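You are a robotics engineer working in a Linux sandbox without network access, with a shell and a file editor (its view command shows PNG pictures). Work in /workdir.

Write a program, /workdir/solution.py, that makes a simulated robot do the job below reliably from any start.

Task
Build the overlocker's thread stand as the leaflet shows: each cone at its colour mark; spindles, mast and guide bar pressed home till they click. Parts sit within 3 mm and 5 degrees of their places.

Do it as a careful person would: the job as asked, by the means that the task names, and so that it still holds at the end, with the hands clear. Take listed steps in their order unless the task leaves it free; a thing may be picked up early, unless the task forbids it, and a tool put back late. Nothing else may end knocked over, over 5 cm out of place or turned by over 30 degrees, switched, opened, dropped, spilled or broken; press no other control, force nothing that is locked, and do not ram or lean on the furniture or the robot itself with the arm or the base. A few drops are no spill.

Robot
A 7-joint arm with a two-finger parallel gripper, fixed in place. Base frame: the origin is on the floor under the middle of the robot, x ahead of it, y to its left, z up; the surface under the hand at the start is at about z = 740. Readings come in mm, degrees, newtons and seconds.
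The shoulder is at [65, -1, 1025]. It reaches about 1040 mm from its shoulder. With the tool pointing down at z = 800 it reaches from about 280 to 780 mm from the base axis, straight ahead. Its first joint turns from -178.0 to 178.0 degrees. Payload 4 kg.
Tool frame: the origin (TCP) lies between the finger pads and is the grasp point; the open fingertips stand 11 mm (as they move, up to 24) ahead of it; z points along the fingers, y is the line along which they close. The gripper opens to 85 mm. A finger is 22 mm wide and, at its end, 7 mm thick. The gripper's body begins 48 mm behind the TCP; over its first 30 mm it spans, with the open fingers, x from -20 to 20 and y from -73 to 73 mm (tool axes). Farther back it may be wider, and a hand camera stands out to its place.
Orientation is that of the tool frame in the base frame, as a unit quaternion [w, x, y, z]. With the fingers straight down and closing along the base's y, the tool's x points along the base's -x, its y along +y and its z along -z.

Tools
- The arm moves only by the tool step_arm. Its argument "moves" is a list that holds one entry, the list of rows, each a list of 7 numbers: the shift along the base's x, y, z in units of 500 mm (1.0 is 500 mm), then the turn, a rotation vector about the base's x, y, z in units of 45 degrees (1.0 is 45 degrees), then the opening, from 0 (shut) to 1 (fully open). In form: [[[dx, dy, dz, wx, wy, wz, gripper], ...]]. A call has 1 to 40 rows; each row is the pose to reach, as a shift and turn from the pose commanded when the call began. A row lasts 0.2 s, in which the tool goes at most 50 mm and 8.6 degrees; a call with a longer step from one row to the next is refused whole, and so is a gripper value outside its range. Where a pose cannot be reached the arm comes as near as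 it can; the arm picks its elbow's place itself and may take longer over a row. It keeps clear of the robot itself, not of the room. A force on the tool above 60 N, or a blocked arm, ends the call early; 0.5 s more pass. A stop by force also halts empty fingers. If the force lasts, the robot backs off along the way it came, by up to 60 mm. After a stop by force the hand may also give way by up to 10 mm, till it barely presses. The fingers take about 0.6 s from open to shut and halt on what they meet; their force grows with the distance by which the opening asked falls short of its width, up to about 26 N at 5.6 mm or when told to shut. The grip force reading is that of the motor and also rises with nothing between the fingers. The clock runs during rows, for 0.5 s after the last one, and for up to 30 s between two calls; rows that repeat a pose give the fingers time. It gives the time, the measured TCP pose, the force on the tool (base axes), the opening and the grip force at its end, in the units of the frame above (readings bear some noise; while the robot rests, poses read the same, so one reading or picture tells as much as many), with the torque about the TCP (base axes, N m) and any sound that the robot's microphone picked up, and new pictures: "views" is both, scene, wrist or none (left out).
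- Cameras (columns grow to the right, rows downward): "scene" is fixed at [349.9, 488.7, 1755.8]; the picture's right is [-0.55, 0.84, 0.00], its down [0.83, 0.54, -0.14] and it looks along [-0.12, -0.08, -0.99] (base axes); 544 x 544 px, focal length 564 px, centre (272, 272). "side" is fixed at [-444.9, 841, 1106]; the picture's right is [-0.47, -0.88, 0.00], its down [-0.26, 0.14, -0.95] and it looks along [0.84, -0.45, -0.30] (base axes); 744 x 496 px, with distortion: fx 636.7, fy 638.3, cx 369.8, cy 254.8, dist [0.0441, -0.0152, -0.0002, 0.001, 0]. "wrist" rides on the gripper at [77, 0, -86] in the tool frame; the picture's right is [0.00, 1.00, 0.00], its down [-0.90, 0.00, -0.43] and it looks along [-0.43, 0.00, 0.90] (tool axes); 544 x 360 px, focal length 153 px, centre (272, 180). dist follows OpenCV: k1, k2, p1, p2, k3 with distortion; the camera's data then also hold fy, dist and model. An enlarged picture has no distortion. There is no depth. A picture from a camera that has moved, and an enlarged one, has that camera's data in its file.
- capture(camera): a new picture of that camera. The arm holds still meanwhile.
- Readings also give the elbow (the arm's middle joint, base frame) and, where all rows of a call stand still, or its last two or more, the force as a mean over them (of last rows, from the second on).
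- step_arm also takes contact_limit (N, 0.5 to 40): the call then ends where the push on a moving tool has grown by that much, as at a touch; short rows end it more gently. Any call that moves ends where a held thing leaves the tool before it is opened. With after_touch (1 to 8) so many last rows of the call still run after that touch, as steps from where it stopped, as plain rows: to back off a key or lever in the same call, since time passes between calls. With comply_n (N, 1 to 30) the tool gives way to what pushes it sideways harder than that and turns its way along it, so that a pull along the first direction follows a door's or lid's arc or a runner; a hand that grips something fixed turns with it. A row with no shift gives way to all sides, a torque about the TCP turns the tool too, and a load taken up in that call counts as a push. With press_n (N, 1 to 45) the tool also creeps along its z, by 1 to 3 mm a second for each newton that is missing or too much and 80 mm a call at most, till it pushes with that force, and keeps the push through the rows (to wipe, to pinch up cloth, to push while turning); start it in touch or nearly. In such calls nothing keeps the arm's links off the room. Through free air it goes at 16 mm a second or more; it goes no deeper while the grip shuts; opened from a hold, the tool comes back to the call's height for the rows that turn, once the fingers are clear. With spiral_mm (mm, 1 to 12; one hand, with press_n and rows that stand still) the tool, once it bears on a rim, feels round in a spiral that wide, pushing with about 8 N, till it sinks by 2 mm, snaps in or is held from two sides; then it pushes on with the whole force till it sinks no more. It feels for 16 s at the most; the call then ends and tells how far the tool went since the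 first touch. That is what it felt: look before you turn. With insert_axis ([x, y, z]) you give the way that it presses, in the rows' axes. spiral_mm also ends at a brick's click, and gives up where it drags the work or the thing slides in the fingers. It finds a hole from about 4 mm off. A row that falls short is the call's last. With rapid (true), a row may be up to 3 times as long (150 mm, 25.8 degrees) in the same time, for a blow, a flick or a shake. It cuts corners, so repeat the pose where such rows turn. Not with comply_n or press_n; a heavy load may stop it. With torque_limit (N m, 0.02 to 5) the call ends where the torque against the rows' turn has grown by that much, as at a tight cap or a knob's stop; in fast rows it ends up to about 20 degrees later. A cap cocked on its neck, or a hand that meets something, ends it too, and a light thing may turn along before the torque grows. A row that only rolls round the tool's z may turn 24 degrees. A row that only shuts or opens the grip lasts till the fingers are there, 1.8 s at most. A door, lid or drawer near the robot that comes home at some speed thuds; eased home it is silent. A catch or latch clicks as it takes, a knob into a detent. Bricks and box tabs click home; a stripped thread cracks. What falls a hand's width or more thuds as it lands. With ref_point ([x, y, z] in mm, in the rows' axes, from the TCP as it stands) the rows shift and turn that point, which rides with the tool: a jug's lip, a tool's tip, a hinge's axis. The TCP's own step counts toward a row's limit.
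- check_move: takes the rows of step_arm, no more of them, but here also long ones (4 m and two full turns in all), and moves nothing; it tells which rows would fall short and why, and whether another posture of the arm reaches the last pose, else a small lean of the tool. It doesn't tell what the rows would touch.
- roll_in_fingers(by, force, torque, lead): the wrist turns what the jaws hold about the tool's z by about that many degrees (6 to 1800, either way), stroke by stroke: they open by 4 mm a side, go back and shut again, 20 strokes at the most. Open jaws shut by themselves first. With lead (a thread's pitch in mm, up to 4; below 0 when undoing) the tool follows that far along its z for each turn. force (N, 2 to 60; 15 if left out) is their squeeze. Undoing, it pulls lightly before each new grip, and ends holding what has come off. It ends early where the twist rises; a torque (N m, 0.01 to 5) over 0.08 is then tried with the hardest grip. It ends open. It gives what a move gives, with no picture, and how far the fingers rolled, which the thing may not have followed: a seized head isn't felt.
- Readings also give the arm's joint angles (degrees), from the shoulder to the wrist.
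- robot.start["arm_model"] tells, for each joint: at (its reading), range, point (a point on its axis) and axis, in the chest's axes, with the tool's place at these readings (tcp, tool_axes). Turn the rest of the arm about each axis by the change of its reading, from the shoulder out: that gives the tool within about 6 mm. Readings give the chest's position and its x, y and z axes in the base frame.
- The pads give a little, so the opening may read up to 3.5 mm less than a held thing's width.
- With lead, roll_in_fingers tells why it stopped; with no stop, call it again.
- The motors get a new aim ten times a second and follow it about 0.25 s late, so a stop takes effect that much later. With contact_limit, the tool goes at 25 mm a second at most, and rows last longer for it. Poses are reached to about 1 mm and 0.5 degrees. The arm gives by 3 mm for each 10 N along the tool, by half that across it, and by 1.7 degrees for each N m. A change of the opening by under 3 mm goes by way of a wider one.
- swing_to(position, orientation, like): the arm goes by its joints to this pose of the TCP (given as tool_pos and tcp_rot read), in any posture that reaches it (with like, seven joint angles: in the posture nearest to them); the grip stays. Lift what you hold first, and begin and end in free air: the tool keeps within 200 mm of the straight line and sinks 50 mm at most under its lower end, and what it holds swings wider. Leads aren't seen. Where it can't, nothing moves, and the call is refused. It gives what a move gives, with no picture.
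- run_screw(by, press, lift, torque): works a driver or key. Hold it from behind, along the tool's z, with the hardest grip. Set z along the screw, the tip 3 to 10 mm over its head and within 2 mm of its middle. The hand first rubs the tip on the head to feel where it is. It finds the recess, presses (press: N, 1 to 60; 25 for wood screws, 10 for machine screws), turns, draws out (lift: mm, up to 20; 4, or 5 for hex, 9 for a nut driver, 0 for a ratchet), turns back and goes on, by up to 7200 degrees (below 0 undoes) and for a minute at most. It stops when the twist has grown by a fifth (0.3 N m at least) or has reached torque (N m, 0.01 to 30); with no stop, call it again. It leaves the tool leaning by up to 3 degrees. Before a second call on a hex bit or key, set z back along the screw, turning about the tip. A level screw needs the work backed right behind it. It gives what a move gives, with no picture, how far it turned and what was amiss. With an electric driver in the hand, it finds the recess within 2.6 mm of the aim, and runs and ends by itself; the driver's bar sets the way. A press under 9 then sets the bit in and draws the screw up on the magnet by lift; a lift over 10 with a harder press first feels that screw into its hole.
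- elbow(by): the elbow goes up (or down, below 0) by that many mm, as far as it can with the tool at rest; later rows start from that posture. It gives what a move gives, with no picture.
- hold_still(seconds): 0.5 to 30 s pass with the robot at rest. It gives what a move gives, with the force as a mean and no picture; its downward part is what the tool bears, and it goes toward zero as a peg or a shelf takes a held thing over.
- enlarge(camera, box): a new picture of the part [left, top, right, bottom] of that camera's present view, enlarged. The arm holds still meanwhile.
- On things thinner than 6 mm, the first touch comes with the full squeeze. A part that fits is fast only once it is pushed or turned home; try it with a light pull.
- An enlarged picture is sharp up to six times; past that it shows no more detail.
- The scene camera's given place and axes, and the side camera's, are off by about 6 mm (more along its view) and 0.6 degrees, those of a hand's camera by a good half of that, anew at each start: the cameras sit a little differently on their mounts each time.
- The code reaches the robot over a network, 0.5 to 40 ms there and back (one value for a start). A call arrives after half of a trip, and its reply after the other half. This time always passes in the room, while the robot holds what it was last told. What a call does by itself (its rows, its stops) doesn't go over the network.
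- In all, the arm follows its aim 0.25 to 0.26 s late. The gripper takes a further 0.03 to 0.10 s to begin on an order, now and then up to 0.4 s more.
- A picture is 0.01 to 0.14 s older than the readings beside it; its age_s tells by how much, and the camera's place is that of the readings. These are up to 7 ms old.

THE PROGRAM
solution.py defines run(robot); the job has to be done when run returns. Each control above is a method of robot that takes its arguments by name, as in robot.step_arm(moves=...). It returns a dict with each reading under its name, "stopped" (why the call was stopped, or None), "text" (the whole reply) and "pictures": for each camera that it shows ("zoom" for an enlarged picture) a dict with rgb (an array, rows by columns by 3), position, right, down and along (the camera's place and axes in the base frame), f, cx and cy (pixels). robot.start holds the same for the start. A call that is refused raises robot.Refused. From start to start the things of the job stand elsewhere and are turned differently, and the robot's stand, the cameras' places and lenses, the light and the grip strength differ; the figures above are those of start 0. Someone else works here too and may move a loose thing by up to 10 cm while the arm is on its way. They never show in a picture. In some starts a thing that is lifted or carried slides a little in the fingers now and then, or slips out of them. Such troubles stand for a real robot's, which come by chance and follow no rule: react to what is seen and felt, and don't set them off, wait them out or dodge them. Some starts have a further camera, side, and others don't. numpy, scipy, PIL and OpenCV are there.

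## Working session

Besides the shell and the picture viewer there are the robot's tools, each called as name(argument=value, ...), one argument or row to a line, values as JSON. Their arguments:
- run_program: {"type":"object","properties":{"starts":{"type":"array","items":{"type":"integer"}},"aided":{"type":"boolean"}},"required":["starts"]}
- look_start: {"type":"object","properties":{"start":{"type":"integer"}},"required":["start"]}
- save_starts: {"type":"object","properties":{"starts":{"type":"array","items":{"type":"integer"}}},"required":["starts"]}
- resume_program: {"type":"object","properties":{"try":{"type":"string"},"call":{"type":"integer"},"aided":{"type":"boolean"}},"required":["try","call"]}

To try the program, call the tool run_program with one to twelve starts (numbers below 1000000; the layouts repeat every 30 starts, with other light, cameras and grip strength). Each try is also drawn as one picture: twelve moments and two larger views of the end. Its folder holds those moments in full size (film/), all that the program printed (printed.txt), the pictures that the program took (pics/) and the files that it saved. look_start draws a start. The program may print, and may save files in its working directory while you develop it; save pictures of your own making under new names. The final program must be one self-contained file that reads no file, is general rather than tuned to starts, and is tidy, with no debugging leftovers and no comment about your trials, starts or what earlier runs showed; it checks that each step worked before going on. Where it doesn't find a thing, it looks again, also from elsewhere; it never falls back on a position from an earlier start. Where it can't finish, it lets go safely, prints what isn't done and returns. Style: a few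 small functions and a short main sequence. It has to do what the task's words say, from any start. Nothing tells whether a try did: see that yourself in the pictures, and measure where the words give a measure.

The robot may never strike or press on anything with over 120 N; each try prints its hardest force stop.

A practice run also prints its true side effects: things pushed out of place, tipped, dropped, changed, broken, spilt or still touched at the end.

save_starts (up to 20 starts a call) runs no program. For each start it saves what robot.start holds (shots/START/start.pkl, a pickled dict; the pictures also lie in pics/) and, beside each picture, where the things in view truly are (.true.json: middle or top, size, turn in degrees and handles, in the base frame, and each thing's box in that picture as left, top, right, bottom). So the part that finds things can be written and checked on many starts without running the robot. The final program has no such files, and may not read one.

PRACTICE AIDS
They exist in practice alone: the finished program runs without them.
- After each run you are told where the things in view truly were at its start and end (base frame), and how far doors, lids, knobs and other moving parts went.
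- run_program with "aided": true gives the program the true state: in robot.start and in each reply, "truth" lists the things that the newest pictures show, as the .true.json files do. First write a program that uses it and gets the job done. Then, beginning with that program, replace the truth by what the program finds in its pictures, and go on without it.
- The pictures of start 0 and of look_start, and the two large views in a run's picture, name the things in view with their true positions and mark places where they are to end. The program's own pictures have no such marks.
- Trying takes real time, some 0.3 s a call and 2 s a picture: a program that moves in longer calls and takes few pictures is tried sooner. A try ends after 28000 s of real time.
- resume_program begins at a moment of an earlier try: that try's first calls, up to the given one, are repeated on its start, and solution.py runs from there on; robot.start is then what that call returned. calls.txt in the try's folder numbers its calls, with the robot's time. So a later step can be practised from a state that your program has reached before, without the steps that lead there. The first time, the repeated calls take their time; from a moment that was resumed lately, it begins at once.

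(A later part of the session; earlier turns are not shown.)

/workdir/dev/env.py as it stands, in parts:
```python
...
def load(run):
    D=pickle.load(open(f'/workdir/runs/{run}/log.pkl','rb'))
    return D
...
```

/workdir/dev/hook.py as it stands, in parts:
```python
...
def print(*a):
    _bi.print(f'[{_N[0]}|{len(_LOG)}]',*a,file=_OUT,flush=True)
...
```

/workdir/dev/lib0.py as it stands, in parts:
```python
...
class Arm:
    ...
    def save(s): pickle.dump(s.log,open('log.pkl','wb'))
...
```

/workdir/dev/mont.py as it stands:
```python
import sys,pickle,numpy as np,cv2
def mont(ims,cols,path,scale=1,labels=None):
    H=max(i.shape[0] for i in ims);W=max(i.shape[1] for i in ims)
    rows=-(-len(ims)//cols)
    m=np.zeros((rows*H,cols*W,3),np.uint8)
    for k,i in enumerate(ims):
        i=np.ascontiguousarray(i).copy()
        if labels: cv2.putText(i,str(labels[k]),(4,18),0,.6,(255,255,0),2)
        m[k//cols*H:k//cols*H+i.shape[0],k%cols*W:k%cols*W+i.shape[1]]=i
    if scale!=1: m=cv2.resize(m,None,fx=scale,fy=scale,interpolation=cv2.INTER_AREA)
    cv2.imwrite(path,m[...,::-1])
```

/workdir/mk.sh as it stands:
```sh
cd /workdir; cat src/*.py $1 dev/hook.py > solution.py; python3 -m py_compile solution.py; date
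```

View /workdir/runs/031_start20/film.png

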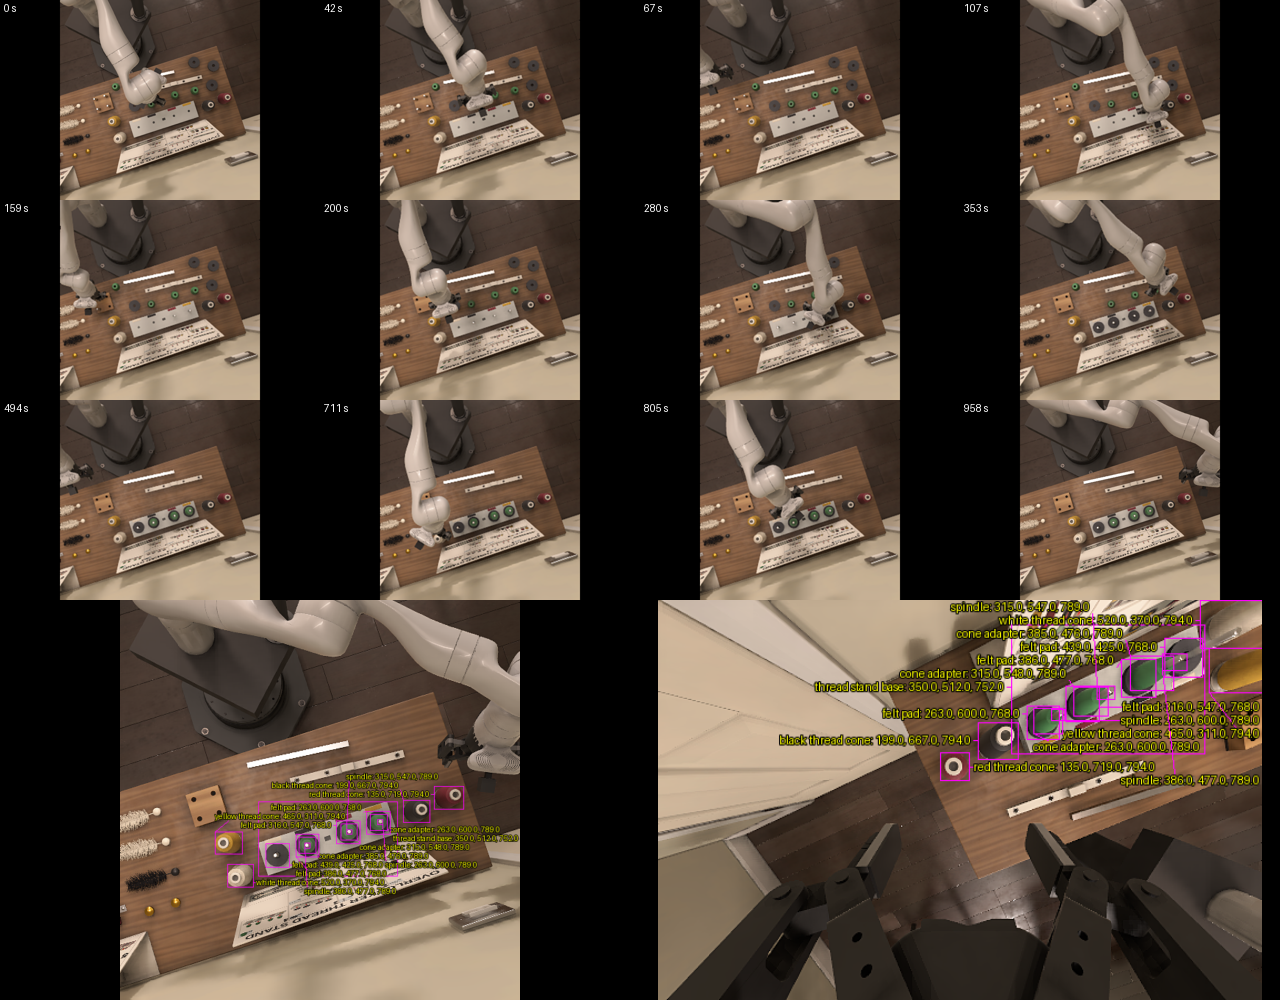

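```bash
cd /workdir && awk '$2>385 && $2<500' runs/031_start20/calls.txt | awk '{printf "%s:%s:%s ", $1,$2,substr($4,1,4)}'; echo; cat lay.py | head -30; ls dev; cat > dev/e10.py <<'E'
LIMIT=345
E
sh mk.sh dev/e10.py
```

```text
262:385.7:step 263:385.7:enla 264:387.5:step 265:387.5:enla 266:388.5:step 267:389.4:step 268:390.3:step 269:392.5:step 270:393.4:step 271:394.3:step 272:395.2:step 273:396.5:step 274:398.0:step 275:400.3:step 276:400.3:enla 277:401.9:step 278:401.9:enla 279:403.1:step 280:403.1:enla 281:404.1:step 282:405.0:step 283:405.9:step 284:411.0:step 285:411.9:step 286:413.0:step 287:414.5:step 288:414.5:enla 289:417.8:step 290:417.8:enla 291:419.8:step 292:419.8:enla 293:420.8:step 294:421.7:step 295:422.6:step 296:424.9:step 297:425.8:step 298:426.7:step 299:427.6:step 300:428.9:step 301:430.4:step 302:432.5:step 303:432.5:enla 304:434.1:step 305:434.1:enla 306:435.4:step 307:435.4:enla 308:436.4:step 309:437.2:step 310:438.1:step 311:443.2:step 312:444.1:step 313:445.2:step 314:446.7:step 315:446.7:enla 316:451.4:step 317:451.4:enla 318:453.3:step 319:453.3:enla 320:454.3:step 321:455.2:step 322:456.1:step 323:458.4:step 324:459.3:step 325:460.2:step 326:461.3:step 327:462.8:step 328:467.2:step 329:468.3:step 330:469.8:step 331:472.0:step 332:472.0:enla 333:482.3:step 334:482.3:enla 335:493.6:step 336:493.6:enla 
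import pickle,json,numpy as np
from PIL import Image
for i in range(20):
    t={}
    for c in ['scene','wrist','side']:
        for x in json.load(open(f'shots/{i}/pics/000_{c}.true.json'))['things']:
            t[(x['name'],tuple(x['centre']))]=x
    t=list(t.values())
    b=[x for x in t if 'base' in x['name']][0]
    a=np.radians(b['yaw']);R=np.array([[np.cos(a),np.sin(a)],[-np.sin(a),np.cos(a)]]);c=np.array(b['centre'][:2])
    print(i,'robot',np.round(R@-c),'dist',round(np.hypot(*c)),'maxr',max(round(np.hypot(*x['centre'][:2])) for x in t),'minr',min(round(np.hypot(*x['centre'][:2])) for x in t))
    print('   ',' '.join(f"{x['name'][:6]}{tuple(int(v) for v in np.round(R@(np.array(x['centre'][:2])-c)))}".replace(' ','') for x in sorted(t,key=lambda x:x['name']) if x is not b))
m=Image.new('RGB',(2*744,3*496))
for k,i in enumerate([2,3,8,12,13,18]):
    s=pickle.load(open(f'shots/{i}/start.pkl','rb'))
    m.paste(Image.fromarray(s['pictures']['side']['rgb']),((k%2)*744,(k//2)*496))
m.save('pics/sides.png')
cal0.py
e1.py
e2.py
e3.py
e4.py
e5.py
e6.py
e7.py
e8.py
e9.py
ed.py
env.py
hook.py
lib0.py
mont.py
over.py
p1.py
p2.py
p3.py
p4.py
p5.py
p6.py
p7.py
p8.py
res.py
show.py
src_017
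src_020
src_023
src_026
src_031
t1.py
t10.py
t11.py
t12.py
t13.py
t14.py
t15.py
t16.py
t17.py
t18.py
t19.py
t2.py
t20.py
t3.py
t5.py
t6.py
t7.py
t8.py
t9.py
top.py
two.sh
v1.py
v10.py
v11.py
v2.py
v3.py
v4.py
v5.py
v6.py
v7.py
v8.py
v9.py
vis0.py
z1.py
z2.py
z3.py
z4.py
z5.py
z6.py
z7.py
z8.py
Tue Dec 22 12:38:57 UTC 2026
```

save_starts(
  starts=[20,21,22,23],
)

```text
shots/20: start.pkl, pics/000_scene.true.json, pics/000_wrist.true.json, pics/000_side.true.json
shots/21: start.pkl, pics/000_scene.true.json, pics/000_wrist.true.json, pics/000_side.true.json
shots/22: start.pkl, pics/000_scene.true.json, pics/000_wrist.true.json, pics/000_side.true.json
shots/23: start.pkl, pics/000_scene.true.json, pics/000_wrist.true.json, pics/000_side.true.json
```

```bash
cd /workdir && sed -i 's/range(20)/range(24)/' lay.py && python3 lay.py | cut -c1-330 | sed 's/spindl([^)]*)//g' | sed -n '1,200p' | awk 'NR%2==1{printf "%s | ", $0; next} {n=split($0,a," "); s=""; for(i=1;i<=n;i++){ if (match(a[i],/,[0-9]+\)/)) s=s" "a[i]}; print s}'; python3 - <<'E'
import pickle
for i in (20,21,22,23):
    s=pickle.load(open(f'shots/{i}/start.pkl','rb'));print(i,s['tool_pos'],s['tcp_rot'],s['joint angles'],s['elbow'],s['chest position'])
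print(s['arm_model'])
E
cat dev/p8.py
```

```text
0 robot [ 105. -655.] dist 663 maxr 825 minr 459 |  redth(-302,63) white(264,40)
1 robot [ 156. -718.] dist 735 maxr 827 minr 530 |  white(223,24)
2 robot [ 203. -704.] dist 732 maxr 926 minr 530 |  feltp(-286,83) white(234,47)
3 robot [ 191. -595.] dist 625 maxr 853 minr 430 |  feltp(-308,97) white(221,26)
4 robot [ 118. -681.] dist 691 maxr 904 minr 451 |  black(-223,7) feltp(-313,114) yellow(315,26)
5 robot [  84. -576.] dist 583 maxr 762 minr 381 |  conea(263,92) feltp(-284,91) white(222,3)
6 robot [ 144. -569.] dist 587 maxr 785 minr 348 |  conea(278,102) feltp(-293,84) white(207,7)
7 robot [ 111. -718.] dist 726 maxr 872 minr 491 |  black(-265,69) white(211,22)
8 robot [  24. -623.] dist 623 maxr 688 minr 455 |  black(-212,15) white(234,0)
9 robot [ 151. -614.] dist 633 maxr 796 minr 430 |  redth(-226,87) white(236,14)
10 robot [ 127. -707.] dist 718 maxr 901 minr 537 |  feltp(-315,78) white(208,28)
11 robot [ 192. -615.] dist 645 maxr 835 minr 430 |  black(-265,83) conea(236,8) conea(322,69) redth(-300,2)
12 robot [ 104. -623.] dist 632 maxr 774 minr 441 |  conea(250,109) feltp(-289,43) white(247,21)
13 robot [ 137. -698.] dist 711 maxr 900 minr 499 |  redth(-319,78) yellow(299,69)
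14 robot [  91. -670.] dist 676 maxr 880 minr 446 |  black(-207,21) feltp(-290,123) redth(-291,14) white(323,44)
15 robot [ 120. -613.] dist 625 maxr 803 minr 389 |  black(-251,100) white(312,73)
16 robot [ 156. -724.] dist 740 maxr 866 minr 530 |  redth(-320,0) white(246,16)
17 robot [ 163. -607.] dist 628 maxr 837 minr 430 |  black(-304,88) conea(296,145) feltp(-254,12) white(212,9)
18 robot [ 181. -718.] dist 741 maxr 929 minr 530 |  conea(338,101) feltp(-276,90)
19 robot [ 103. -629.] dist 638 maxr 844 minr 392 |  conea(-298,114) white(270,103)
20 robot [ 115. -610.] dist 620 maxr 732 minr 397 |  black(-216,3) white(221,20)
21 robot [ 103. -711.] dist 718 maxr 926 minr 537 |  conea(301,46) feltp(-298,124)
22 robot [ 106. -667.] dist 676 maxr 818 minr 464 |  redth(-271,58) white(315,82)
23 robot [ -18. -670.] dist 670 maxr 751 minr 497 |  black(-206,22) redth(-318,19) white(242,31)
20 [299.4, 412.1, 1003.5] [0.0, 0.0, 1.0, 0.0] [59.4, 24.8, -0.5, 82.5, 0.2, 72.6, 120.1] [152.4, 151.6, 1410.0] [-0.0, -0.1, 1025.0]
21 [207.8, 412.9, 1078.8] [0.0, 0.0, 1.0, 0.0] [70.6, 17.5, 0.6, 79.4, -0.2, 83.1, 110.1] [107.4, 117.2, 1423.7] [0.2, 0.2, 1024.9]
22 [427.2, 112.4, 988.1] [0.001, 0.0, 1.0, 0.0] [-20.5, 20.7, -50.1, 100.6, 17.2, 66.6, 145.3] [194.8, -56.5, 1419.2] [0.2, 0.2, 1024.6]
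23 [306.8, 342.7, 988.9] [0.0, 0.0, 1.0, 0.0] [53.3, 18.6, -1.0, 94.9, 0.3, 66.5, 125.6] [144.7, 105.1, 1424.2] [0.0, 0.1, 1024.7]
{'at': [53.33, 18.57, -0.99, 94.9, 0.34, 66.53, 125.59], 'range': [[-175.0, 175.0], [-126.0, 126.0], [-175.0, 175.0], [2.0, 145.0], [-175.0, 175.0], [-117.0, 117.0], [-175.0, 175.0]], 'point': [[60.0, 0.0, -128.4], [64.3, -3.2, 0.0], [109.4, 46.7, 199.4], [144.3, 104.2, 398.9], [250.4, 263.4, 315.9], [306.8, 342.5, 273.7], [306.7, 342.6, 106.3]], 'axis': [[0.0, 0.0, 1.0], [-0.8021, 0.5972, 0.0], [-0.1902, -0.2554, -0.9479], [-0.8117, 0.584, 0.0055], [-0.5339, -0.7459, 0.3982], [-0.8131, 0.5821, 0.0], [0.0, -0.0001, 1.0]], 'slides': [False, False, False, False, False, False, False], 'tcp': [306.7, 342.6, -35.8], 'tool_axes': [[-1.0, 0.0001, 0.0], [0.0001, 1.0, 0.0001], [0.0, 0.0001, -1.0]]}
import sys;sys.path.insert(0,'/workdir/dev')
from ed import *
V,A,B,S,M=['/workdir/src/'+n for n in('40_vision.py','50_arm.py','60_bench.py','70_steps.py','90_main.py')]
# arm
sub(A,"""        self.robot, self.opening, self.clicked, self.correction = robot, 85, False, np.eye(4)
""","""        self.robot, self.opening, self.correction = robot, 85, np.eye(4)
        self.clicked = self.cramped = False
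""")
sub(A,"""        self.aim = self.tool if aim is None or reply['stopped'] or 'out of reach' in reply['text'] else aim
""","""        fell_short = 'out of reach' in reply['text']
        self.aim = self.tool if aim is None or reply['stopped'] or fell_short else aim
        self.cramped |= fell_short
""")
sub(A,"        return bool(reply['stopped'])","        return bool(reply['stopped']) or fell_short")
sub(A,'''"""Takes in a reply's readings, and the pose that is now commanded if that is known."""''','''"""Takes in a reply's readings and the pose now commanded, if known; tells whether the move ended early."""''')
sub(A,"(0, -10, 10, -20, 20, -30, 30))","sorted(range(-60, 61, 10), key=abs))")
sub(A,"orientation=turn.tolist(), like=like))\n","orientation=turn.tolist(), like=like))\n        self.cramped = False\n")
sub(A,"""        along, under = T[:3, 2] @ (out * np.cos(drop) - Z * np.sin(drop)), -T[:3, 2] @ (out * np.sin(drop) + Z * np.cos(drop))
""","""        along = T[:3, 2] @ (out * np.cos(drop) - Z * np.sin(drop))
        under = T[:3, 2] @ (-out * np.sin(drop) - Z * np.cos(drop))
""")
# bench
sub(B,"np.linspace(*ends, 4)]","np.linspace(*ends, 7)]")
between(B,"    def straighten_arm","    def go_look",'''    def straighten_arm(self):
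        """If the arm is cramped, its elbow has wandered or its wrist flipped, swings it upright, high in front."""
        joints = self.arm.reply['joint angles']
        if self.arm.cramped or abs(joints[2]) > 30 or abs(joints[4]) > 90:
            print('  STRAIGHTEN', joints)  #dbg
            place = apply(self.room, (-100, -230, 0))
            T = hand_pose(place, self.arm.outward(place), 5)
            T = raised(T, self.safe_height(T, self.arm.aim) + 50 - place[2])
            with contextlib.suppress(Trouble):
                self.travel(T)
            self.arm.swing(T)

''')
sub(B,"LEANS = {'spindle': (90, 0), 'pad': (0, 30, 75), 'adapter': (0, 106, 180), 'cone': (0, 94), 'mast': (90, 70),\n         'bar': (0,)}","LEANS = {'spindle': (90,), 'pad': (0, 30, 75), 'adapter': (0, 106, 180), 'cone': (0, 94), 'mast': (90, 70), 'bar': (0,)}")
sub(B,"        seen = quality > 0.55 and shown > 0.35","        seen = quality > (0.42 if thing.astray else 0.55) and shown > 0.35")
between(B,"    def is_borne","    def hide_known",'''    def seats(self, kind):
        return [self.seat(kind, slot) for slot in ((0,) if kind in ('mast', 'bar') else HOLES)]

    def socket(self, thing):
        """The seat that a part is in or on its way down to, if any."""
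        how = HANDLING[thing.kind]
        for seat in self.seats(thing.kind):
            off = inv(seat) @ thing.place
            if norm(off[:2, 3]) < 4 and -5 < off[2, 3] < how.entry - how.seat and lean(off) < 12:
                return seat
        return None

    def is_borne(self, thing, within):
        """Whether a part rests on something, rather than in the air or inside another thing."""
        others = [t for t in self.things if t.quality and not (t.kind == 'spindle' and t.built)]
        lowered, lifted = (min(gap(apply(raised(thing.place, by), thing.shape.skin())).min()
                               for gap in [self.room_gap] + [t.gap for t in others]) for by in (-within, within))
        return lowered < 0 and lifted > -within or self.socket(thing) is not None

''')
between(B,"    def is_new_one","    def find(",'''    def is_new_one(self, thing, wanted, pictures, earlier):
        """Whether a match could be the wanted part, and is neither a known one nor a stretch of some long edge."""
        known = earlier + [t for t in self.things if t.kind == wanted.kind and t.quality]
        onward = (thing.place @ pose(side * 0.8 * thing.shape.size[2] * Z) for side in (-1, 1))
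        return (all(norm(thing.middle - t.middle) > 20 for t in known)
                and any(self.has_its_colour(p, thing) for p in pictures) and thing.colour == wanted.colour
                and self.is_borne(thing, 6)
                and all(fit_free(pictures, thing.shape, place, 1, 1)[1] < 0.7 * thing.quality for place in onward))

    def candidates(self, pictures, wanted, guesses, spots, half):
        """What could be the wanted part, near the guessed poses or in any pose round the spots; the likeliest first."""
        shape, guesses, earlier = wanted.shape, list(guesses), []
        for picture in pictures:
            self.hide_known(picture)
        for spot, floor, angle in itertools.product(spots, (0, 11, 23), LEANS[wanted.kind]):
            window, rest = raised(self.window(spot), floor), shape.rest(angle)
            turns = np.arange(0, 360, 300 / max(shape.size)) if angle % 180 or not shape.round else [0]
            level = apply(rest, shape.size[2] / 2 * Z)[2]
            guesses += [guess for p in pictures for guess in propose(p, shape, rest, level, window, half, turns, 2)]
        for place, quality in sorted((fit_free(pictures, shape, guess) for guess in guesses), key=lambda f: -f[1]):
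            thing = Thing(wanted.kind, place, quality, astray=True)
            if quality > 0.4 and self.is_new_one(thing, wanted, pictures, earlier):
                earlier.append(thing)
                yield thing

    def suspects(self, picture, spot, wanted):
        """The few things round a spot that are new in a scan and are like the wanted part."""
        kind = wanted.kind
        laid_out = matches(picture, kind, self.window(spot), VIEW, 6) if kind in LAID_OUT else []
        guesses = self.seats(kind) + [place for place, *_ in laid_out]
        tiles = [spot + self.room[:3, :2] @ shift for shift in itertools.product((-110, 0, 110), repeat=2)]
        found = list(itertools.islice(self.candidates([picture], wanted, guesses, tiles, (55, 55)), 3))
        print('  suspects', [(apply(inv(self.base.place), t.middle).round(), round(lean(t.place)), float(round(t.quality, 2))) for t in found])  #dbg
        return found

    def examine(self, suspect):
        """Looks closely at a suspect from three sides; returns what may be the wanted part there."""
        pictures, point, size = [], suspect.middle, max(suspect.shape.size)
        for turn, tilts in ((-45, STEEP), (0, (-5, 0, 5, 10, 20, 45)), (45, STEEP)):
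            with contextlib.suppress(Trouble):
                self.go_look(point, max(180, size), turn, tilts)
                pictures.append(self.arm.look(point + circle(size / 2 + 25, 0)[:, 0]))
        return self.measure(pictures, suspect) if len(pictures) > 1 else []

    def measure(self, pictures, suspect):
        found = self.candidates(pictures, suspect, [suspect.place], [suspect.middle], (35, 35))
        found = list(itertools.islice(found, 2))
        for thing in found:
            thing.place, thing.quality = polish(pictures, thing.shape, thing.place)
            print('  examine', apply(inv(self.base.place), thing.middle), round(lean(thing.place), 1), round(bearing((inv(self.base.place) @ thing.place)[:3, 2])), round(thing.quality, 2), self.is_borne(thing, 3))  #dbg
            if self.socket(thing) is None:
                self.put_on_floor(pictures, thing)
        return [thing for thing in found if self.is_borne(thing, 3)]

    def put_on_floor(self, pictures, thing):
        """Prefers a plain rest on the table or on a level top to a freely measured pose that is much the same."""
        shape, skin = thing.shape, apply(thing.place, thing.shape.skin())
        angle = min(LEANS[thing.kind], key=lambda angle: abs(angle - lean(thing.place)))
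        turn = bearing(thing.place[:3, 2]) - 90 if angle % 180 else bearing(thing.place[:3, 0])
        place = pose(turn=turn * Z) @ shape.rest(angle)
        floors = [self.room[2, 3]] + [t.top for t in self.things if t.quality and t.gap(skin).min() < 9]
        place[:2, 3] += (thing.middle - apply(place, shape.size[2] / 2 * Z))[:2]
        place[2, 3] += min(floors, key=lambda floor: abs(floor - skin[:, 2].min()))
        place, quality, shown = max((fit_resting(pictures, shape, place @ pose(side * X), 3) for side in (-1, 0, 1)),
                                    key=lambda f: f[1])
        quality *= min(1, shown + 0.2)
        misfit = np.ptp(abs(skin[:, 2] - apply(place @ pose(turn=bearing((inv(place) @ thing.place)[:3, 0]) * Z),
                                               shape.skin())[:, 2]).tolist() + [0])
        print('   resting', round(quality, 2), round(shown, 2), apply(inv(self.base.place), Thing(thing.kind, place).middle), round(misfit, 1))  #dbg
        if misfit < 6.5 or quality > thing.quality - 0.05:
            thing.place, thing.quality = place, (quality + thing.quality) / 2

''')
between(B,"        misfit = np.ptp","        print('   resting'",'''        spun = place @ pose(turn=bearing((inv(place) @ thing.place)[:3, 0]) * Z)
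        misfit = abs(skin - apply(spun, shape.skin()))[:, 2].max()
''')
between(B,"                for point in self.suspects(","                        accept(0.62)",'''                for suspect in self.suspects(picture, spot, wanted) if missing() else []:
                    if missing() and all(norm(suspect.middle - point) > 15 for point in examined):
                        examined.append(suspect.middle)
                        seen += self.examine(suspect)
''')
sub(B,"            accept(0.5)\n","            accept(0.52)\n            examined.clear()\n")
sub(B,"VIEW = 190","STEEP = 30, 35, 25, 40, 20, 15, 45\nVIEW = 190")
# steps
sub(S,"    for angle in SET_DOWN_LEANS.get(thing.kind, LEANS[thing.kind][:2]):","    for angle in SET_DOWN_LEANS[thing.kind]:")
sub(S,"SET_DOWN_LEANS = {'pad': (0, 35), 'adapter': (0, 30, 40, 106)}","SET_DOWN_LEANS = {**LEANS, 'pad': (0, 35), 'adapter': (0, 30, 40, 106), 'mast': (90,)}")
sub(S,'''    bench.things.remove(thing)
    arm.follow([raised(arm.aim, 25)], step=8)
    check_grip(bench)
''','''    bench.things.remove(thing)
    socket = bench.socket(thing) if HANDLING[thing.kind].clicks else None
    if socket is not None and seat(bench, arm.tool) == 'home':
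        thing.place, thing.built = socket, True
        let_go(bench)
    else:
        arm.follow([raised(arm.aim, 25)], step=8)
        check_grip(bench)
''')
sub(S,'''    """Takes up a part."""''','''    """Takes up a part; one that has fallen into its hole is pressed home there instead."""''')
between(S,"def build_in","def recover",'''def build_in(bench, kind, slot, colour):
    """One step of the leaflet: a part goes to its place, and is heard or seen to be there."""
    print('STEP', (kind, slot, colour), ' '.join(f'{t.kind[:2]}{t.colour if t.colour is not None else ""}{"" if t.quality else "?"}' for t in sorted(bench.things, key=lambda t: t.kind) if not t.built))  #dbg
    wanted, clicks = Thing(kind, bench.seat(kind, slot), colour=colour), HANDLING[kind].clicks
    while not any(sits_at(t, bench.seat(kind, slot)) for t in bench.of(kind, built=True)):
        thing = next((t for t in bench.find(wanted) if not clicks and sits_at(t, wanted.place)), None)
        if not thing:
            thing = fetch(bench, wanted)
            if thing.built:
                continue
            insert(bench, slot)
            let_go(bench)
            if not clicks and not is_seen_in_place(bench, thing):
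                thing.quality = 0
                raise Trouble(f'the {kind} is not seen in its place')
        thing.place, thing.built = bench.seat(kind, slot), True


''')
sub(S,'''        bench.failed.append(bench.grasp.tool)
''','''        bench.failed.append(bench.grasp.tool)
        if arm.cramped:
            bench.straighten_arm()
''')
sub(S,"        pick(bench, aside)\n        set_down","        pick(bench, aside)\n        if aside.thing.built:\n            return aside.thing\n        set_down")
```

```bash
cd /workdir/dev && python3 - <<'E'
from env import *
ims=[]
for i in (21,22):
    s=pickle.load(open(f'../shots/{i}/start.pkl','rb'))
    ims+=[cv2.resize(s['pictures']['scene']['rgb'],(496,496)),s['pictures']['side']['rgb']]
from PIL import Image
Image.fromarray(np.vstack([np.hstack(ims[:2]),np.hstack(ims[2:])])).save('/workdir/pics/show.png')
E
```

```text
(no output)
```

View /workdir/pics/show.png

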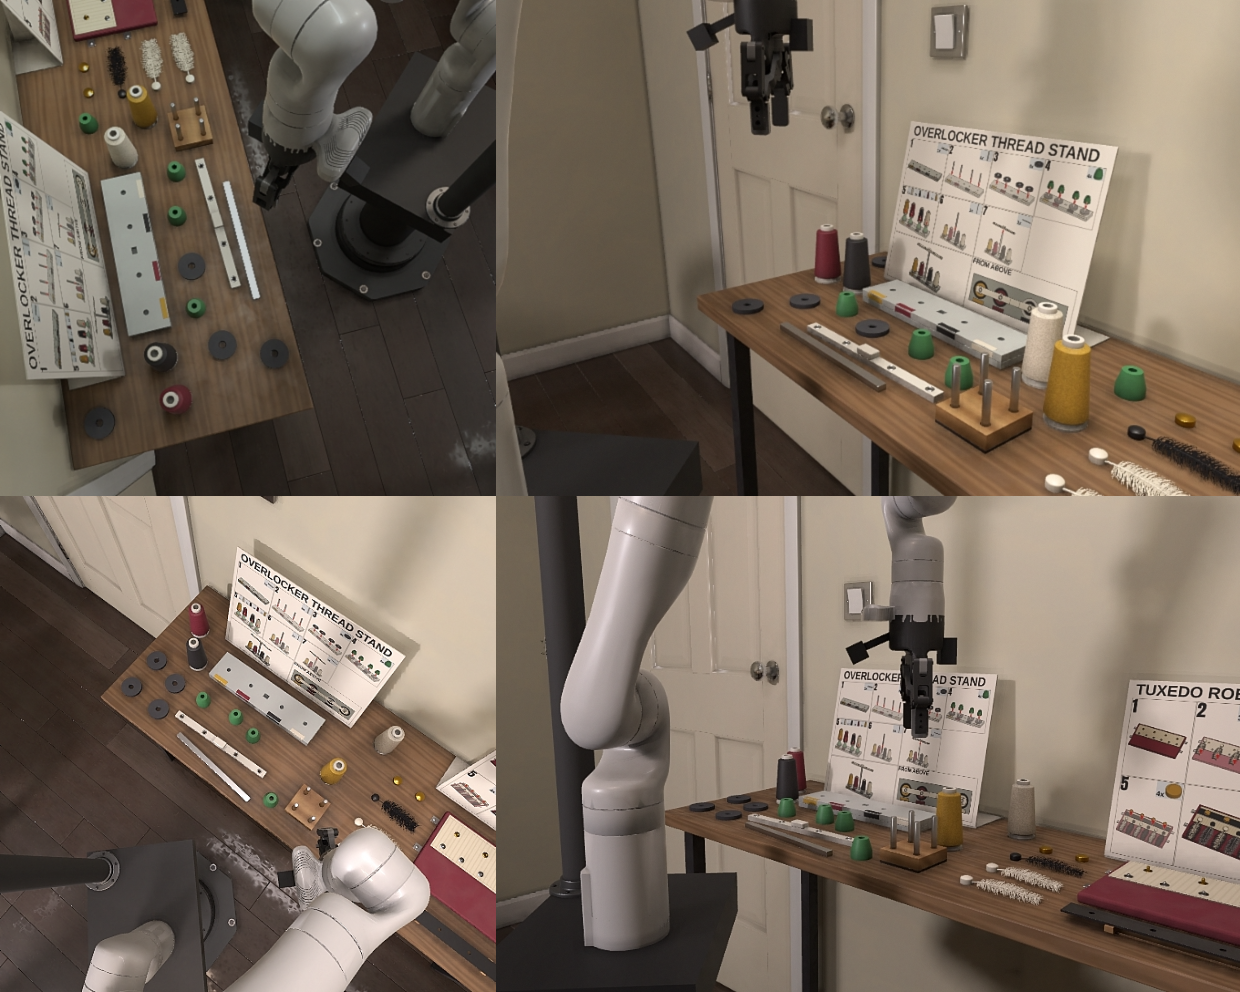

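```bash
cd /workdir && ls && wc -l src/*.py && cat mk.sh final.sh g.sh h.sh k.sh && cat src/10_geometry.py
```

```text
__pycache__
dev
final.sh
g.sh
h.sh
k.sh
lay.py
mk.sh
pics
runs
shots
solution.py
src
start0
   73 src/10_geometry.py
   98 src/20_shapes.py
   45 src/30_hand.py
  204 src/40_vision.py
  114 src/50_arm.py
  541 src/60_bench.py
  474 src/70_steps.py
   60 src/90_main.py
 1609 total
cd /workdir; cat src/*.py $1 dev/hook.py > solution.py; python3 -m py_compile solution.py; date
# builds the final solution.py: the source without its logging lines
cd /workdir; cat src/*.py | grep -v '#dbg' | python3 -c "import sys; print(sys.stdin.read().rstrip())" > ${1:-solution.py}; python3 -m py_compile ${1:-solution.py}; awk 'length>120' ${1:-solution.py}; wc -l ${1:-solution.py}; date
# summary of a run's log: troubles and oddities
for r in "$@"; do echo "== $r $(grep -c STEP runs/$r/out.txt) steps, $(grep -c ' press ' runs/$r/out.txt) presses, $(grep -c ' down ' runs/$r/out.txt) downs"; grep -E 'DROP|GAVE|Stopped|built|TROUBLE|SLID|!!|ASIDE|NOT|DONE|Error|recover' runs/$r/out.txt | grep -v 'heard: snap' | sed 's/  */ /g' | cut -c1-190 | head -${N:-16}; done
# compact log
grep -vE '  base|joints|  down|STRAIGHTEN|leaflet|  recover|  gripped|heard: thud$' runs/$1/out.txt | sed 's/array//g; s/np.float64//g; s/  */ /g; s/[()]//g; s/\.,/,/g' | sed -E "s/(STEP '[a-z]*', [-0-9]*).*/\1/" | cut -c1-${W:-200} | sed -n "${2:-1},${3:-999}p"
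# very compact log of a drop test
W=${W:-150} sh h.sh $1 | grep -vE 'suspects \[\]|\] aim [a-z]* [01]\.|\] press|heard: snap|resting|\] set down|\] seat|truth after|fingers are empty' | grep -vE '\] hold .*[0-9] $' | awk '{k=$0; sub(/^[^ ]* /,"",k); if (k ~ /^STEP/) {if (k==last) next; last=k}; print}' | sed -E "s/([0-9]{2})\.[0-9]+/\1/g" | sed -n "${2:-1},${3:-999}p"
"""Builds the overlocker's thread stand: spindles, felt pads, adapters, cones, mast, guide bar.

Lengths are in mm, angles in degrees, poses are 4 x 4 matrices in the robot's base frame.
Parts are found by matching the edges of their shapes in the hand camera's pictures.
"""
import contextlib
import copy
import functools
import itertools
from dataclasses import dataclass

import cv2
import numpy as np
from scipy import fft, ndimage
from scipy.spatial.transform import Rotation

TABLE = 740
X, Y, Z = np.eye(3)
inv, norm = np.linalg.inv, np.linalg.norm


class Trouble(Exception):
    """A step did not work out."""


class Lost(Trouble):
    """A part was searched for from all sides, in vain."""


# ---------------------------------------------------------------- geometry

def pose(place=(0, 0, 0), turn=(0, 0, 0)):
    """The pose with that origin and rotation vector."""
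    T = np.eye(4)
    T[:3, :3] = Rotation.from_rotvec(np.array(turn, float), degrees=True).as_matrix()
    T[:3, 3] = place
    return T


def apply(T, points):
    return np.asarray(points, float) @ T[:3, :3].T + T[:3, 3]


def rotvec(T):
    return Rotation.from_matrix(T[:3, :3]).as_rotvec(degrees=True)


def bearing(v):
    return np.degrees(np.arctan2(v[1], v[0]))


def wrap(angle):
    return (angle + 180) % 360 - 180


def unit(v):
    return v / np.maximum(norm(v, axis=-1, keepdims=True), 1e-9)


def lean(T):
    """The angle between a pose's z axis and the vertical."""
    return np.degrees(np.arccos(np.clip(T[2, 2], -1, 1)))


def raised(T, by):
    return pose(by * Z) @ T


def tipped(place, toward, angle):
    """The pose whose z axis leans by that angle toward a bearing, with its x axis level."""
    return pose(place, (toward - 90) * Z) @ pose(turn=-angle * X)
```

```bash
cd /workdir && cat src/20_shapes.py src/30_hand.py src/50_arm.py
```

```text
# ---------------------------------------------------------------- shapes
# An edge is a row of (point, tangent, normal of one face, normal of the other face).

def circle(r, z, faces=((0, 1), (0, 1)), x=0, y=0):
    """A level rim; its faces' normals are given as (outward, upward)."""
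    a = np.linspace(0, 2 * np.pi, int(20 + 1.5 * r), endpoint=False)
    out = np.c_[np.cos(a), np.sin(a), 0 * a]
    return np.stack([out * r + (x, y, z), np.cross(Z, out)] + [out * s + Z * u for s, u in faces], 1)


def line(a, b, faces=(Z, Z), spacing=8):
    a, b = np.array(a, float), np.array(b, float)
    count = int(6 + norm(b - a) / spacing)
    return np.array([[a + (b - a) * t, unit(b - a), *faces] for t in (np.arange(count) + 1) / (count + 1)])


def rectangle(w, d, z, x=0, y=0, normal=Z):
    corners = [(x + i * w / 2, y + j * d / 2, z) for i, j in ((-1, -1), (1, -1), (1, 1), (-1, 1))]
    return np.vstack([line(corners[k - 1], corners[k], (normal, normal)) for k in range(4)])


def cuboid(w, d, h, spacing=8):
    size, edges = np.array([w, d, h]) / 2, []
    for (a, b, c), i, j in itertools.product(((X, Y, Z), (Y, Z, X), (Z, X, Y)), (-1, 1), (-1, 1)):
        middle = (i * b + j * c) * size + h / 2 * Z
        edges.append(line(middle - a * size, middle + a * size, (i * b, j * c), spacing))
    return np.vstack(edges)


class Shape:
    """A part in its own frame: origin in the middle of its foot, z up as it stands when built in."""

    def __init__(self, size, edges, flanks=()):
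        self.size, self.edges, self.round = np.array(size, float), np.vstack(edges), len(flanks) > 0
        self.flanks = np.array([(r0 + (r1 - r0) * t, z0 + (z1 - z0) * t, (r1 - r0) / (z1 - z0), side)
                                for r0, z0, r1, z1 in flanks for side in (-1, 1)
                                for t in np.linspace(0.1, 0.9, int(3 + (z1 - z0) / 4))]).reshape(-1, 4)

    def outline(self, eye):
        """Points and tangents of the edges and silhouettes that face an eye in the part's frame."""
        points, tangents = self.edges[:, 0], self.edges[:, 1]
        facing = (np.einsum('nkj,nj->nk', self.edges[:, 2:], unit(eye - points)) > 0.03).any(1)
        r, z, slope, side = self.flanks.T
        cos = (r + slope * (eye[2] - z)) / max(norm(eye[:2]), 1e-6)
        a = np.arctan2(eye[1], eye[0]) + side * np.arccos(np.clip(cos, -1, 1))
        out, seen = np.c_[np.cos(a), np.sin(a), 0 * a], abs(cos) < 0.9
        return (np.vstack([points[facing], (out * r[:, None] + Z * z[:, None])[seen]]),
                np.vstack([tangents[facing], unit(out * slope[:, None] + Z)[seen]]))

    def corners(self):
        return np.array(list(itertools.product((-0.5, 0.5), (-0.5, 0.5), (0, 1)))) * self.size

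    def skin(self):
        """Points all over its surface."""
        if not self.round:
            return box_points([self.corners()[[0, -1]]])
        return np.vstack([self.edges[:, 0]] + [circle(r, z)[::3, 0] for r, z, *_ in self.flanks[::2]])

    def bottom(self, place):
        return apply(place, self.skin())[:, 2].min()

    def rest(self, angle):
        """The pose in which it rests on the level with its top tipped by that angle toward y."""
        place = tipped((0, 0, 0), 90, angle)
        return raised(place, -self.bottom(place))

    def end_for_end(self):
        return pose(self.size[2] * Z, 180 * X)


TOP, SIDE, FOOT, UNDER = ((0, 1), (1, 0)), ((1, 0), (1, 0)), ((0, -1), (1, 0)), ((0, -1), (0, -1))
HOLES = (-124, -50, 50, 124)
BLOCK_HOLES = list(itertools.product((-24, 24), repeat=2))
BASE_TOP, MARK_Y = 24, -34.2
SHAPES = {
    'base': Shape((320, 80, BASE_TOP),
                  [rectangle(320, 80, BASE_TOP), rectangle(14.4, 10.4, BASE_TOP)]
                  + [circle(5.2, BASE_TOP, x=x) for x in HOLES]
                  + [rectangle(40, 10, BASE_TOP + 0.3, x, MARK_Y) for x in HOLES]),
    'leaflet': Shape((427, 3, 298), [line(a, b, (-Y, -Y)) for a, b in itertools.pairwise(
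        ((-213.5, 0, 298), (-213.5, 0, 0), (213.5, 0, 0), (213.5, 0, 298)))]),
    'block': Shape((80, 80, 22), [rectangle(80, 80, 22)] + [circle(6, 22, x=x, y=y) for x, y in BLOCK_HOLES]),
    'spindle': Shape((10, 10, 74), [circle(4.05, 73.7, TOP), circle(4.9, 0.3, SIDE), circle(4.05, 0.3, UNDER)],
                     [(5, 1, 5, 70)]),
    'pad': Shape((54, 54, 8), [circle(27, 8, TOP), circle(27, 0, FOOT), circle(6, 7)], [(27, 0, 27, 8)]),
    'adapter': Shape((38, 38, 34),
                     [circle(12.5, 34, TOP), circle(5.5, 34), circle(19, 0, FOOT), circle(5.5, 0, UNDER)],
                     [(19, 0, 19, 13), (19, 13, 12.5, 34)]),
    'cone': Shape((52, 52, 108), [circle(12.3, 108, TOP), circle(6.9, 108), circle(19.6, 98, SIDE),
                                  circle(25, 0, FOOT)], [(26, 10, 19.5, 97)]),
    'mast': Shape((14, 10, 250), [cuboid(14, 10, 250, spacing=40)]),
    'bar': Shape((280, 18, 20), [cuboid(280, 18, 10), rectangle(32, 18, 19.5)]
                 + [circle(6.3, 10.3, x=x) for x in HOLES]
                 + [line(a, b, (y * Y / 9,) * 2) for y in (-9, 9) for a, b in itertools.pairwise(
                     ((-16, y, 10), (-16, y, 19.5), (16, y, 19.5), (16, y, 10)))]),
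}


# ---------------------------------------------------------------- the hand's form

def fingertip(opening):
    """How far the fingertips stand ahead of the TCP."""
    return np.interp(opening, (0, 15, 38, 54, 70, 85), (24, 24.2, 22.9, 20.3, 15.8, 10.6))


def hand_boxes(opening):
    """Boxes (low corner, high corner) in the tool frame that hold the hand."""
    h, tip = opening / 2, fingertip(opening)
    finger = np.array([((-11, h, tip - 38), (11, h + 7.5, tip)),
                       ((-8, h, tip - 38), (8, h + 14, tip - 7)),
                       ((-19, h, tip - 50), (19, h + 24, tip - 37)),
                       ((-19, 0.7 * h, tip - 62), (19, h + 32, tip - 46)),
                       ((-19, 0.4 * h, -55), (19, h / 2 + 50, tip - 60))])
    body = [((-20, -30, -95), (20, 30, -48)), ((-20, -70, -95), (20, 70, -55)), ((-38, -38, -142), (38, 38, -86)),
            ((-58, -20, -112), (-30, 20, -68)), ((-42, -42, -330), (42, 42, -142)),
            ((38, -46, -162), (92, 46, -138)), ((66, -16, -112), (103, 16, -72))]
    return np.vstack([finger, np.sort(finger * (1, -1, 1), axis=1), body])


def box_points(boxes):
    """Points on the boxes' faces."""
    points = []
    for low, high in boxes:
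        grid = np.array(list(itertools.product(*(np.linspace(a, b, int((b - a) / 8) + 2)
                                                 for a, b in zip(low, high)))))
        points.append(grid[((grid == low) | (grid == high)).any(1)])
    return np.vstack(points)


@functools.cache
def hand_points(opening):
    return box_points(hand_boxes(opening))


def hand_pose(place, heading, tilt):
    """The closing axis level, the camera's side toward heading, the fingers tilted that way from straight down."""
    return pose(place, heading * Z) @ pose(turn=180 * X) @ pose(turn=tilt * Y)


def hand_tilt(T):
    return np.degrees(np.arctan2(T[2, 0], -T[2, 2]))


# ---------------------------------------------------------------- the arm

class Arm:
    """The robot's controls in terms of poses."""

    def __init__(self, robot):
        self.robot, self.opening, self.correction = robot, 85, np.eye(4)
        self.clicked = self.cramped = False
        self.note(robot.start)
        self.wrist_data = robot.start['pictures']['wrist']
        self.mount = inv(self.tool) @ camera_pose(self.wrist_data)
        model = robot.start['arm_model']
        shoulder, elbow, wrist = np.array(model['point'])[[1, 3, 5]]
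        self.shoulder = np.add(robot.start['chest position'], [*model['point'][0][:2], shoulder[2]])
        self.links = norm(elbow - shoulder), norm(wrist - elbow), norm(model['tcp'] - wrist)

    def note(self, reply, aim=None):
        """Takes in a reply's readings and the pose now commanded, if known; tells whether the move ended early."""
        self.reply, self.width, self.force = reply, reply['grip_width'], np.array(reply['wrist_force'])
        self.tool = pose(reply['tool_pos'])
        self.tool[:3, :3] = Rotation.from_quat(np.roll(reply['tcp_rot'], -1)).as_matrix()
        fell_short = 'out of reach' in reply['text']
        self.aim = self.tool if aim is None or reply['stopped'] or fell_short else aim
        self.cramped |= fell_short
        self.clicked |= any(word in str(reply.get('heard')) for word in ('snap', 'click'))
        if self.opening == 0 and self.width < 4:
            self.opening = 5
            raise Trouble('the fingers are empty')
        return bool(reply['stopped']) or fell_short

    def call(self, control, **arguments):
        try:
            return getattr(self.robot, control)(**arguments)
        except self.robot.Refused as refusal:
            raise Trouble(f'{control} was refused: {refusal}') from refusal

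    def outward(self, point):
        return bearing(point - self.shoulder)

    def twist(self, T):
        """How far the camera's side of the hand is turned from straight outward."""
        return wrap(bearing(T[:3, 1]) + 90 - self.outward(T[:3, 3]))

    def reaches(self, T, bend=15):
        """Whether the arm gets to T with its elbow up and its wrist bent down by at least that much."""
        upper, fore, hand = self.links
        way = T[:3, 3] - hand * T[:3, 2] - self.shoulder
        length, out = norm(way), unit(way * (1, 1, 0))
        if not (280 < length < upper + fore - 10 and way @ out > 150):
            return False
        drop = np.arccos((fore ** 2 + length ** 2 - upper ** 2) / (2 * fore * length)) - np.arcsin(way[2] / length)
        along = T[:3, 2] @ (out * np.cos(drop) - Z * np.sin(drop))
        under = T[:3, 2] @ (-out * np.sin(drop) - Z * np.cos(drop))
        return under > np.sin(np.radians(bend)) and along > np.cos(np.radians(110)) and abs(self.twist(T)) < 166

    def within_reach(self, T):
        """That pose, with the hand tilted otherwise if the arm's joints call for it."""
        poses = (T @ pose(turn=by * Y) for by in sorted(range(-60, 61, 10), key=abs))
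        return next((tilted for tilted in poses if self.reaches(tilted, -90)), T)

    def follow(self, waypoints, step=40, **options):
        """Moves straight from pose to pose; tells whether it was stopped."""
        path, last = [], self.aim
        for T in waypoints:
            shift, turn = T[:3, 3] - last[:3, 3], rotvec(T @ inv(last))
            count = int(max(norm(shift) / step, norm(turn) / 7)) + 1
            for k in range(1, count + 1):
                path.append(pose(turn=turn * k / count) @ last)
                path[-1][:3, 3] = last[:3, 3] + shift * k / count
            last = T
        while path:
            count = next((k for k, T in enumerate(path[:39]) if norm(rotvec(T @ inv(self.aim))) > 150), 39)
            chunk, path = path[:count], path[count:]
            rows = [[*(T[:3, 3] - self.aim[:3, 3]) / 500, *rotvec(T @ inv(self.aim)) / 45, self.opening / 85]
                    for T in chunk + chunk[-1:]]
            if self.note(self.call('step_arm', moves=[np.array(rows).tolist()], views='none', **options), chunk[-1]):
                return True
        return False

    def settle(self, T):
        """Goes the short way to T, and takes out what is then left between it and the measured pose."""
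        for _ in range(3):
            if self.follow([T @ inv(self.tool) @ self.aim]) or self.is_at(T, 0.4):
                return

    def is_at(self, T, within):
        return norm(T[:3, 3] - self.tool[:3, 3]) < within and norm(rotvec(T @ inv(self.tool))) < 0.7 * within

    def grip(self, opening):
        self.opening = float(np.clip(opening, 0, 85))
        self.follow([self.aim])

    def swing(self, T):
        """Goes to T in an upright posture."""
        like = [self.outward(T[:3, 3]), 15, 0, 100, 0, 50, 0]
        turn = np.roll(Rotation.from_matrix(T[:3, :3]).as_quat(), 1)
        if self.note(self.call('swing_to', position=T[:3, 3].tolist(), orientation=turn.tolist(), like=like)):
            raise Trouble('the arm was stopped in its swing')
        self.cramped = False

    def look(self, points):
        """An enlarged picture of these points from the hand camera."""
        data = self.wrist_data
        size = np.array(data['rgb'].shape[1::-1])
        local = apply(inv(self.tool @ self.mount @ self.correction), points)
        pixels = local[:, :2] / np.maximum(local[:, 2:], 20) * data['f'] + (data['cx'], data['cy'])
        pixels = np.clip(pixels, 0, size)
        half = size / 2 * np.clip(np.max(np.ptp(pixels, axis=0) / size), 1 / 6, 0.9)
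        middle = np.clip((pixels.min(0) + pixels.max(0)) / 2, half, size - half)
        reply = self.call('enlarge', camera='wrist', box=[int(v) for v in (*(middle - half), *(middle + half))])
        hand = [(self.tool, *box) for box in hand_boxes(self.width - 2.5)[:-3]]
        return Picture(reply['pictures']['zoom'], self.correction, hand)
```

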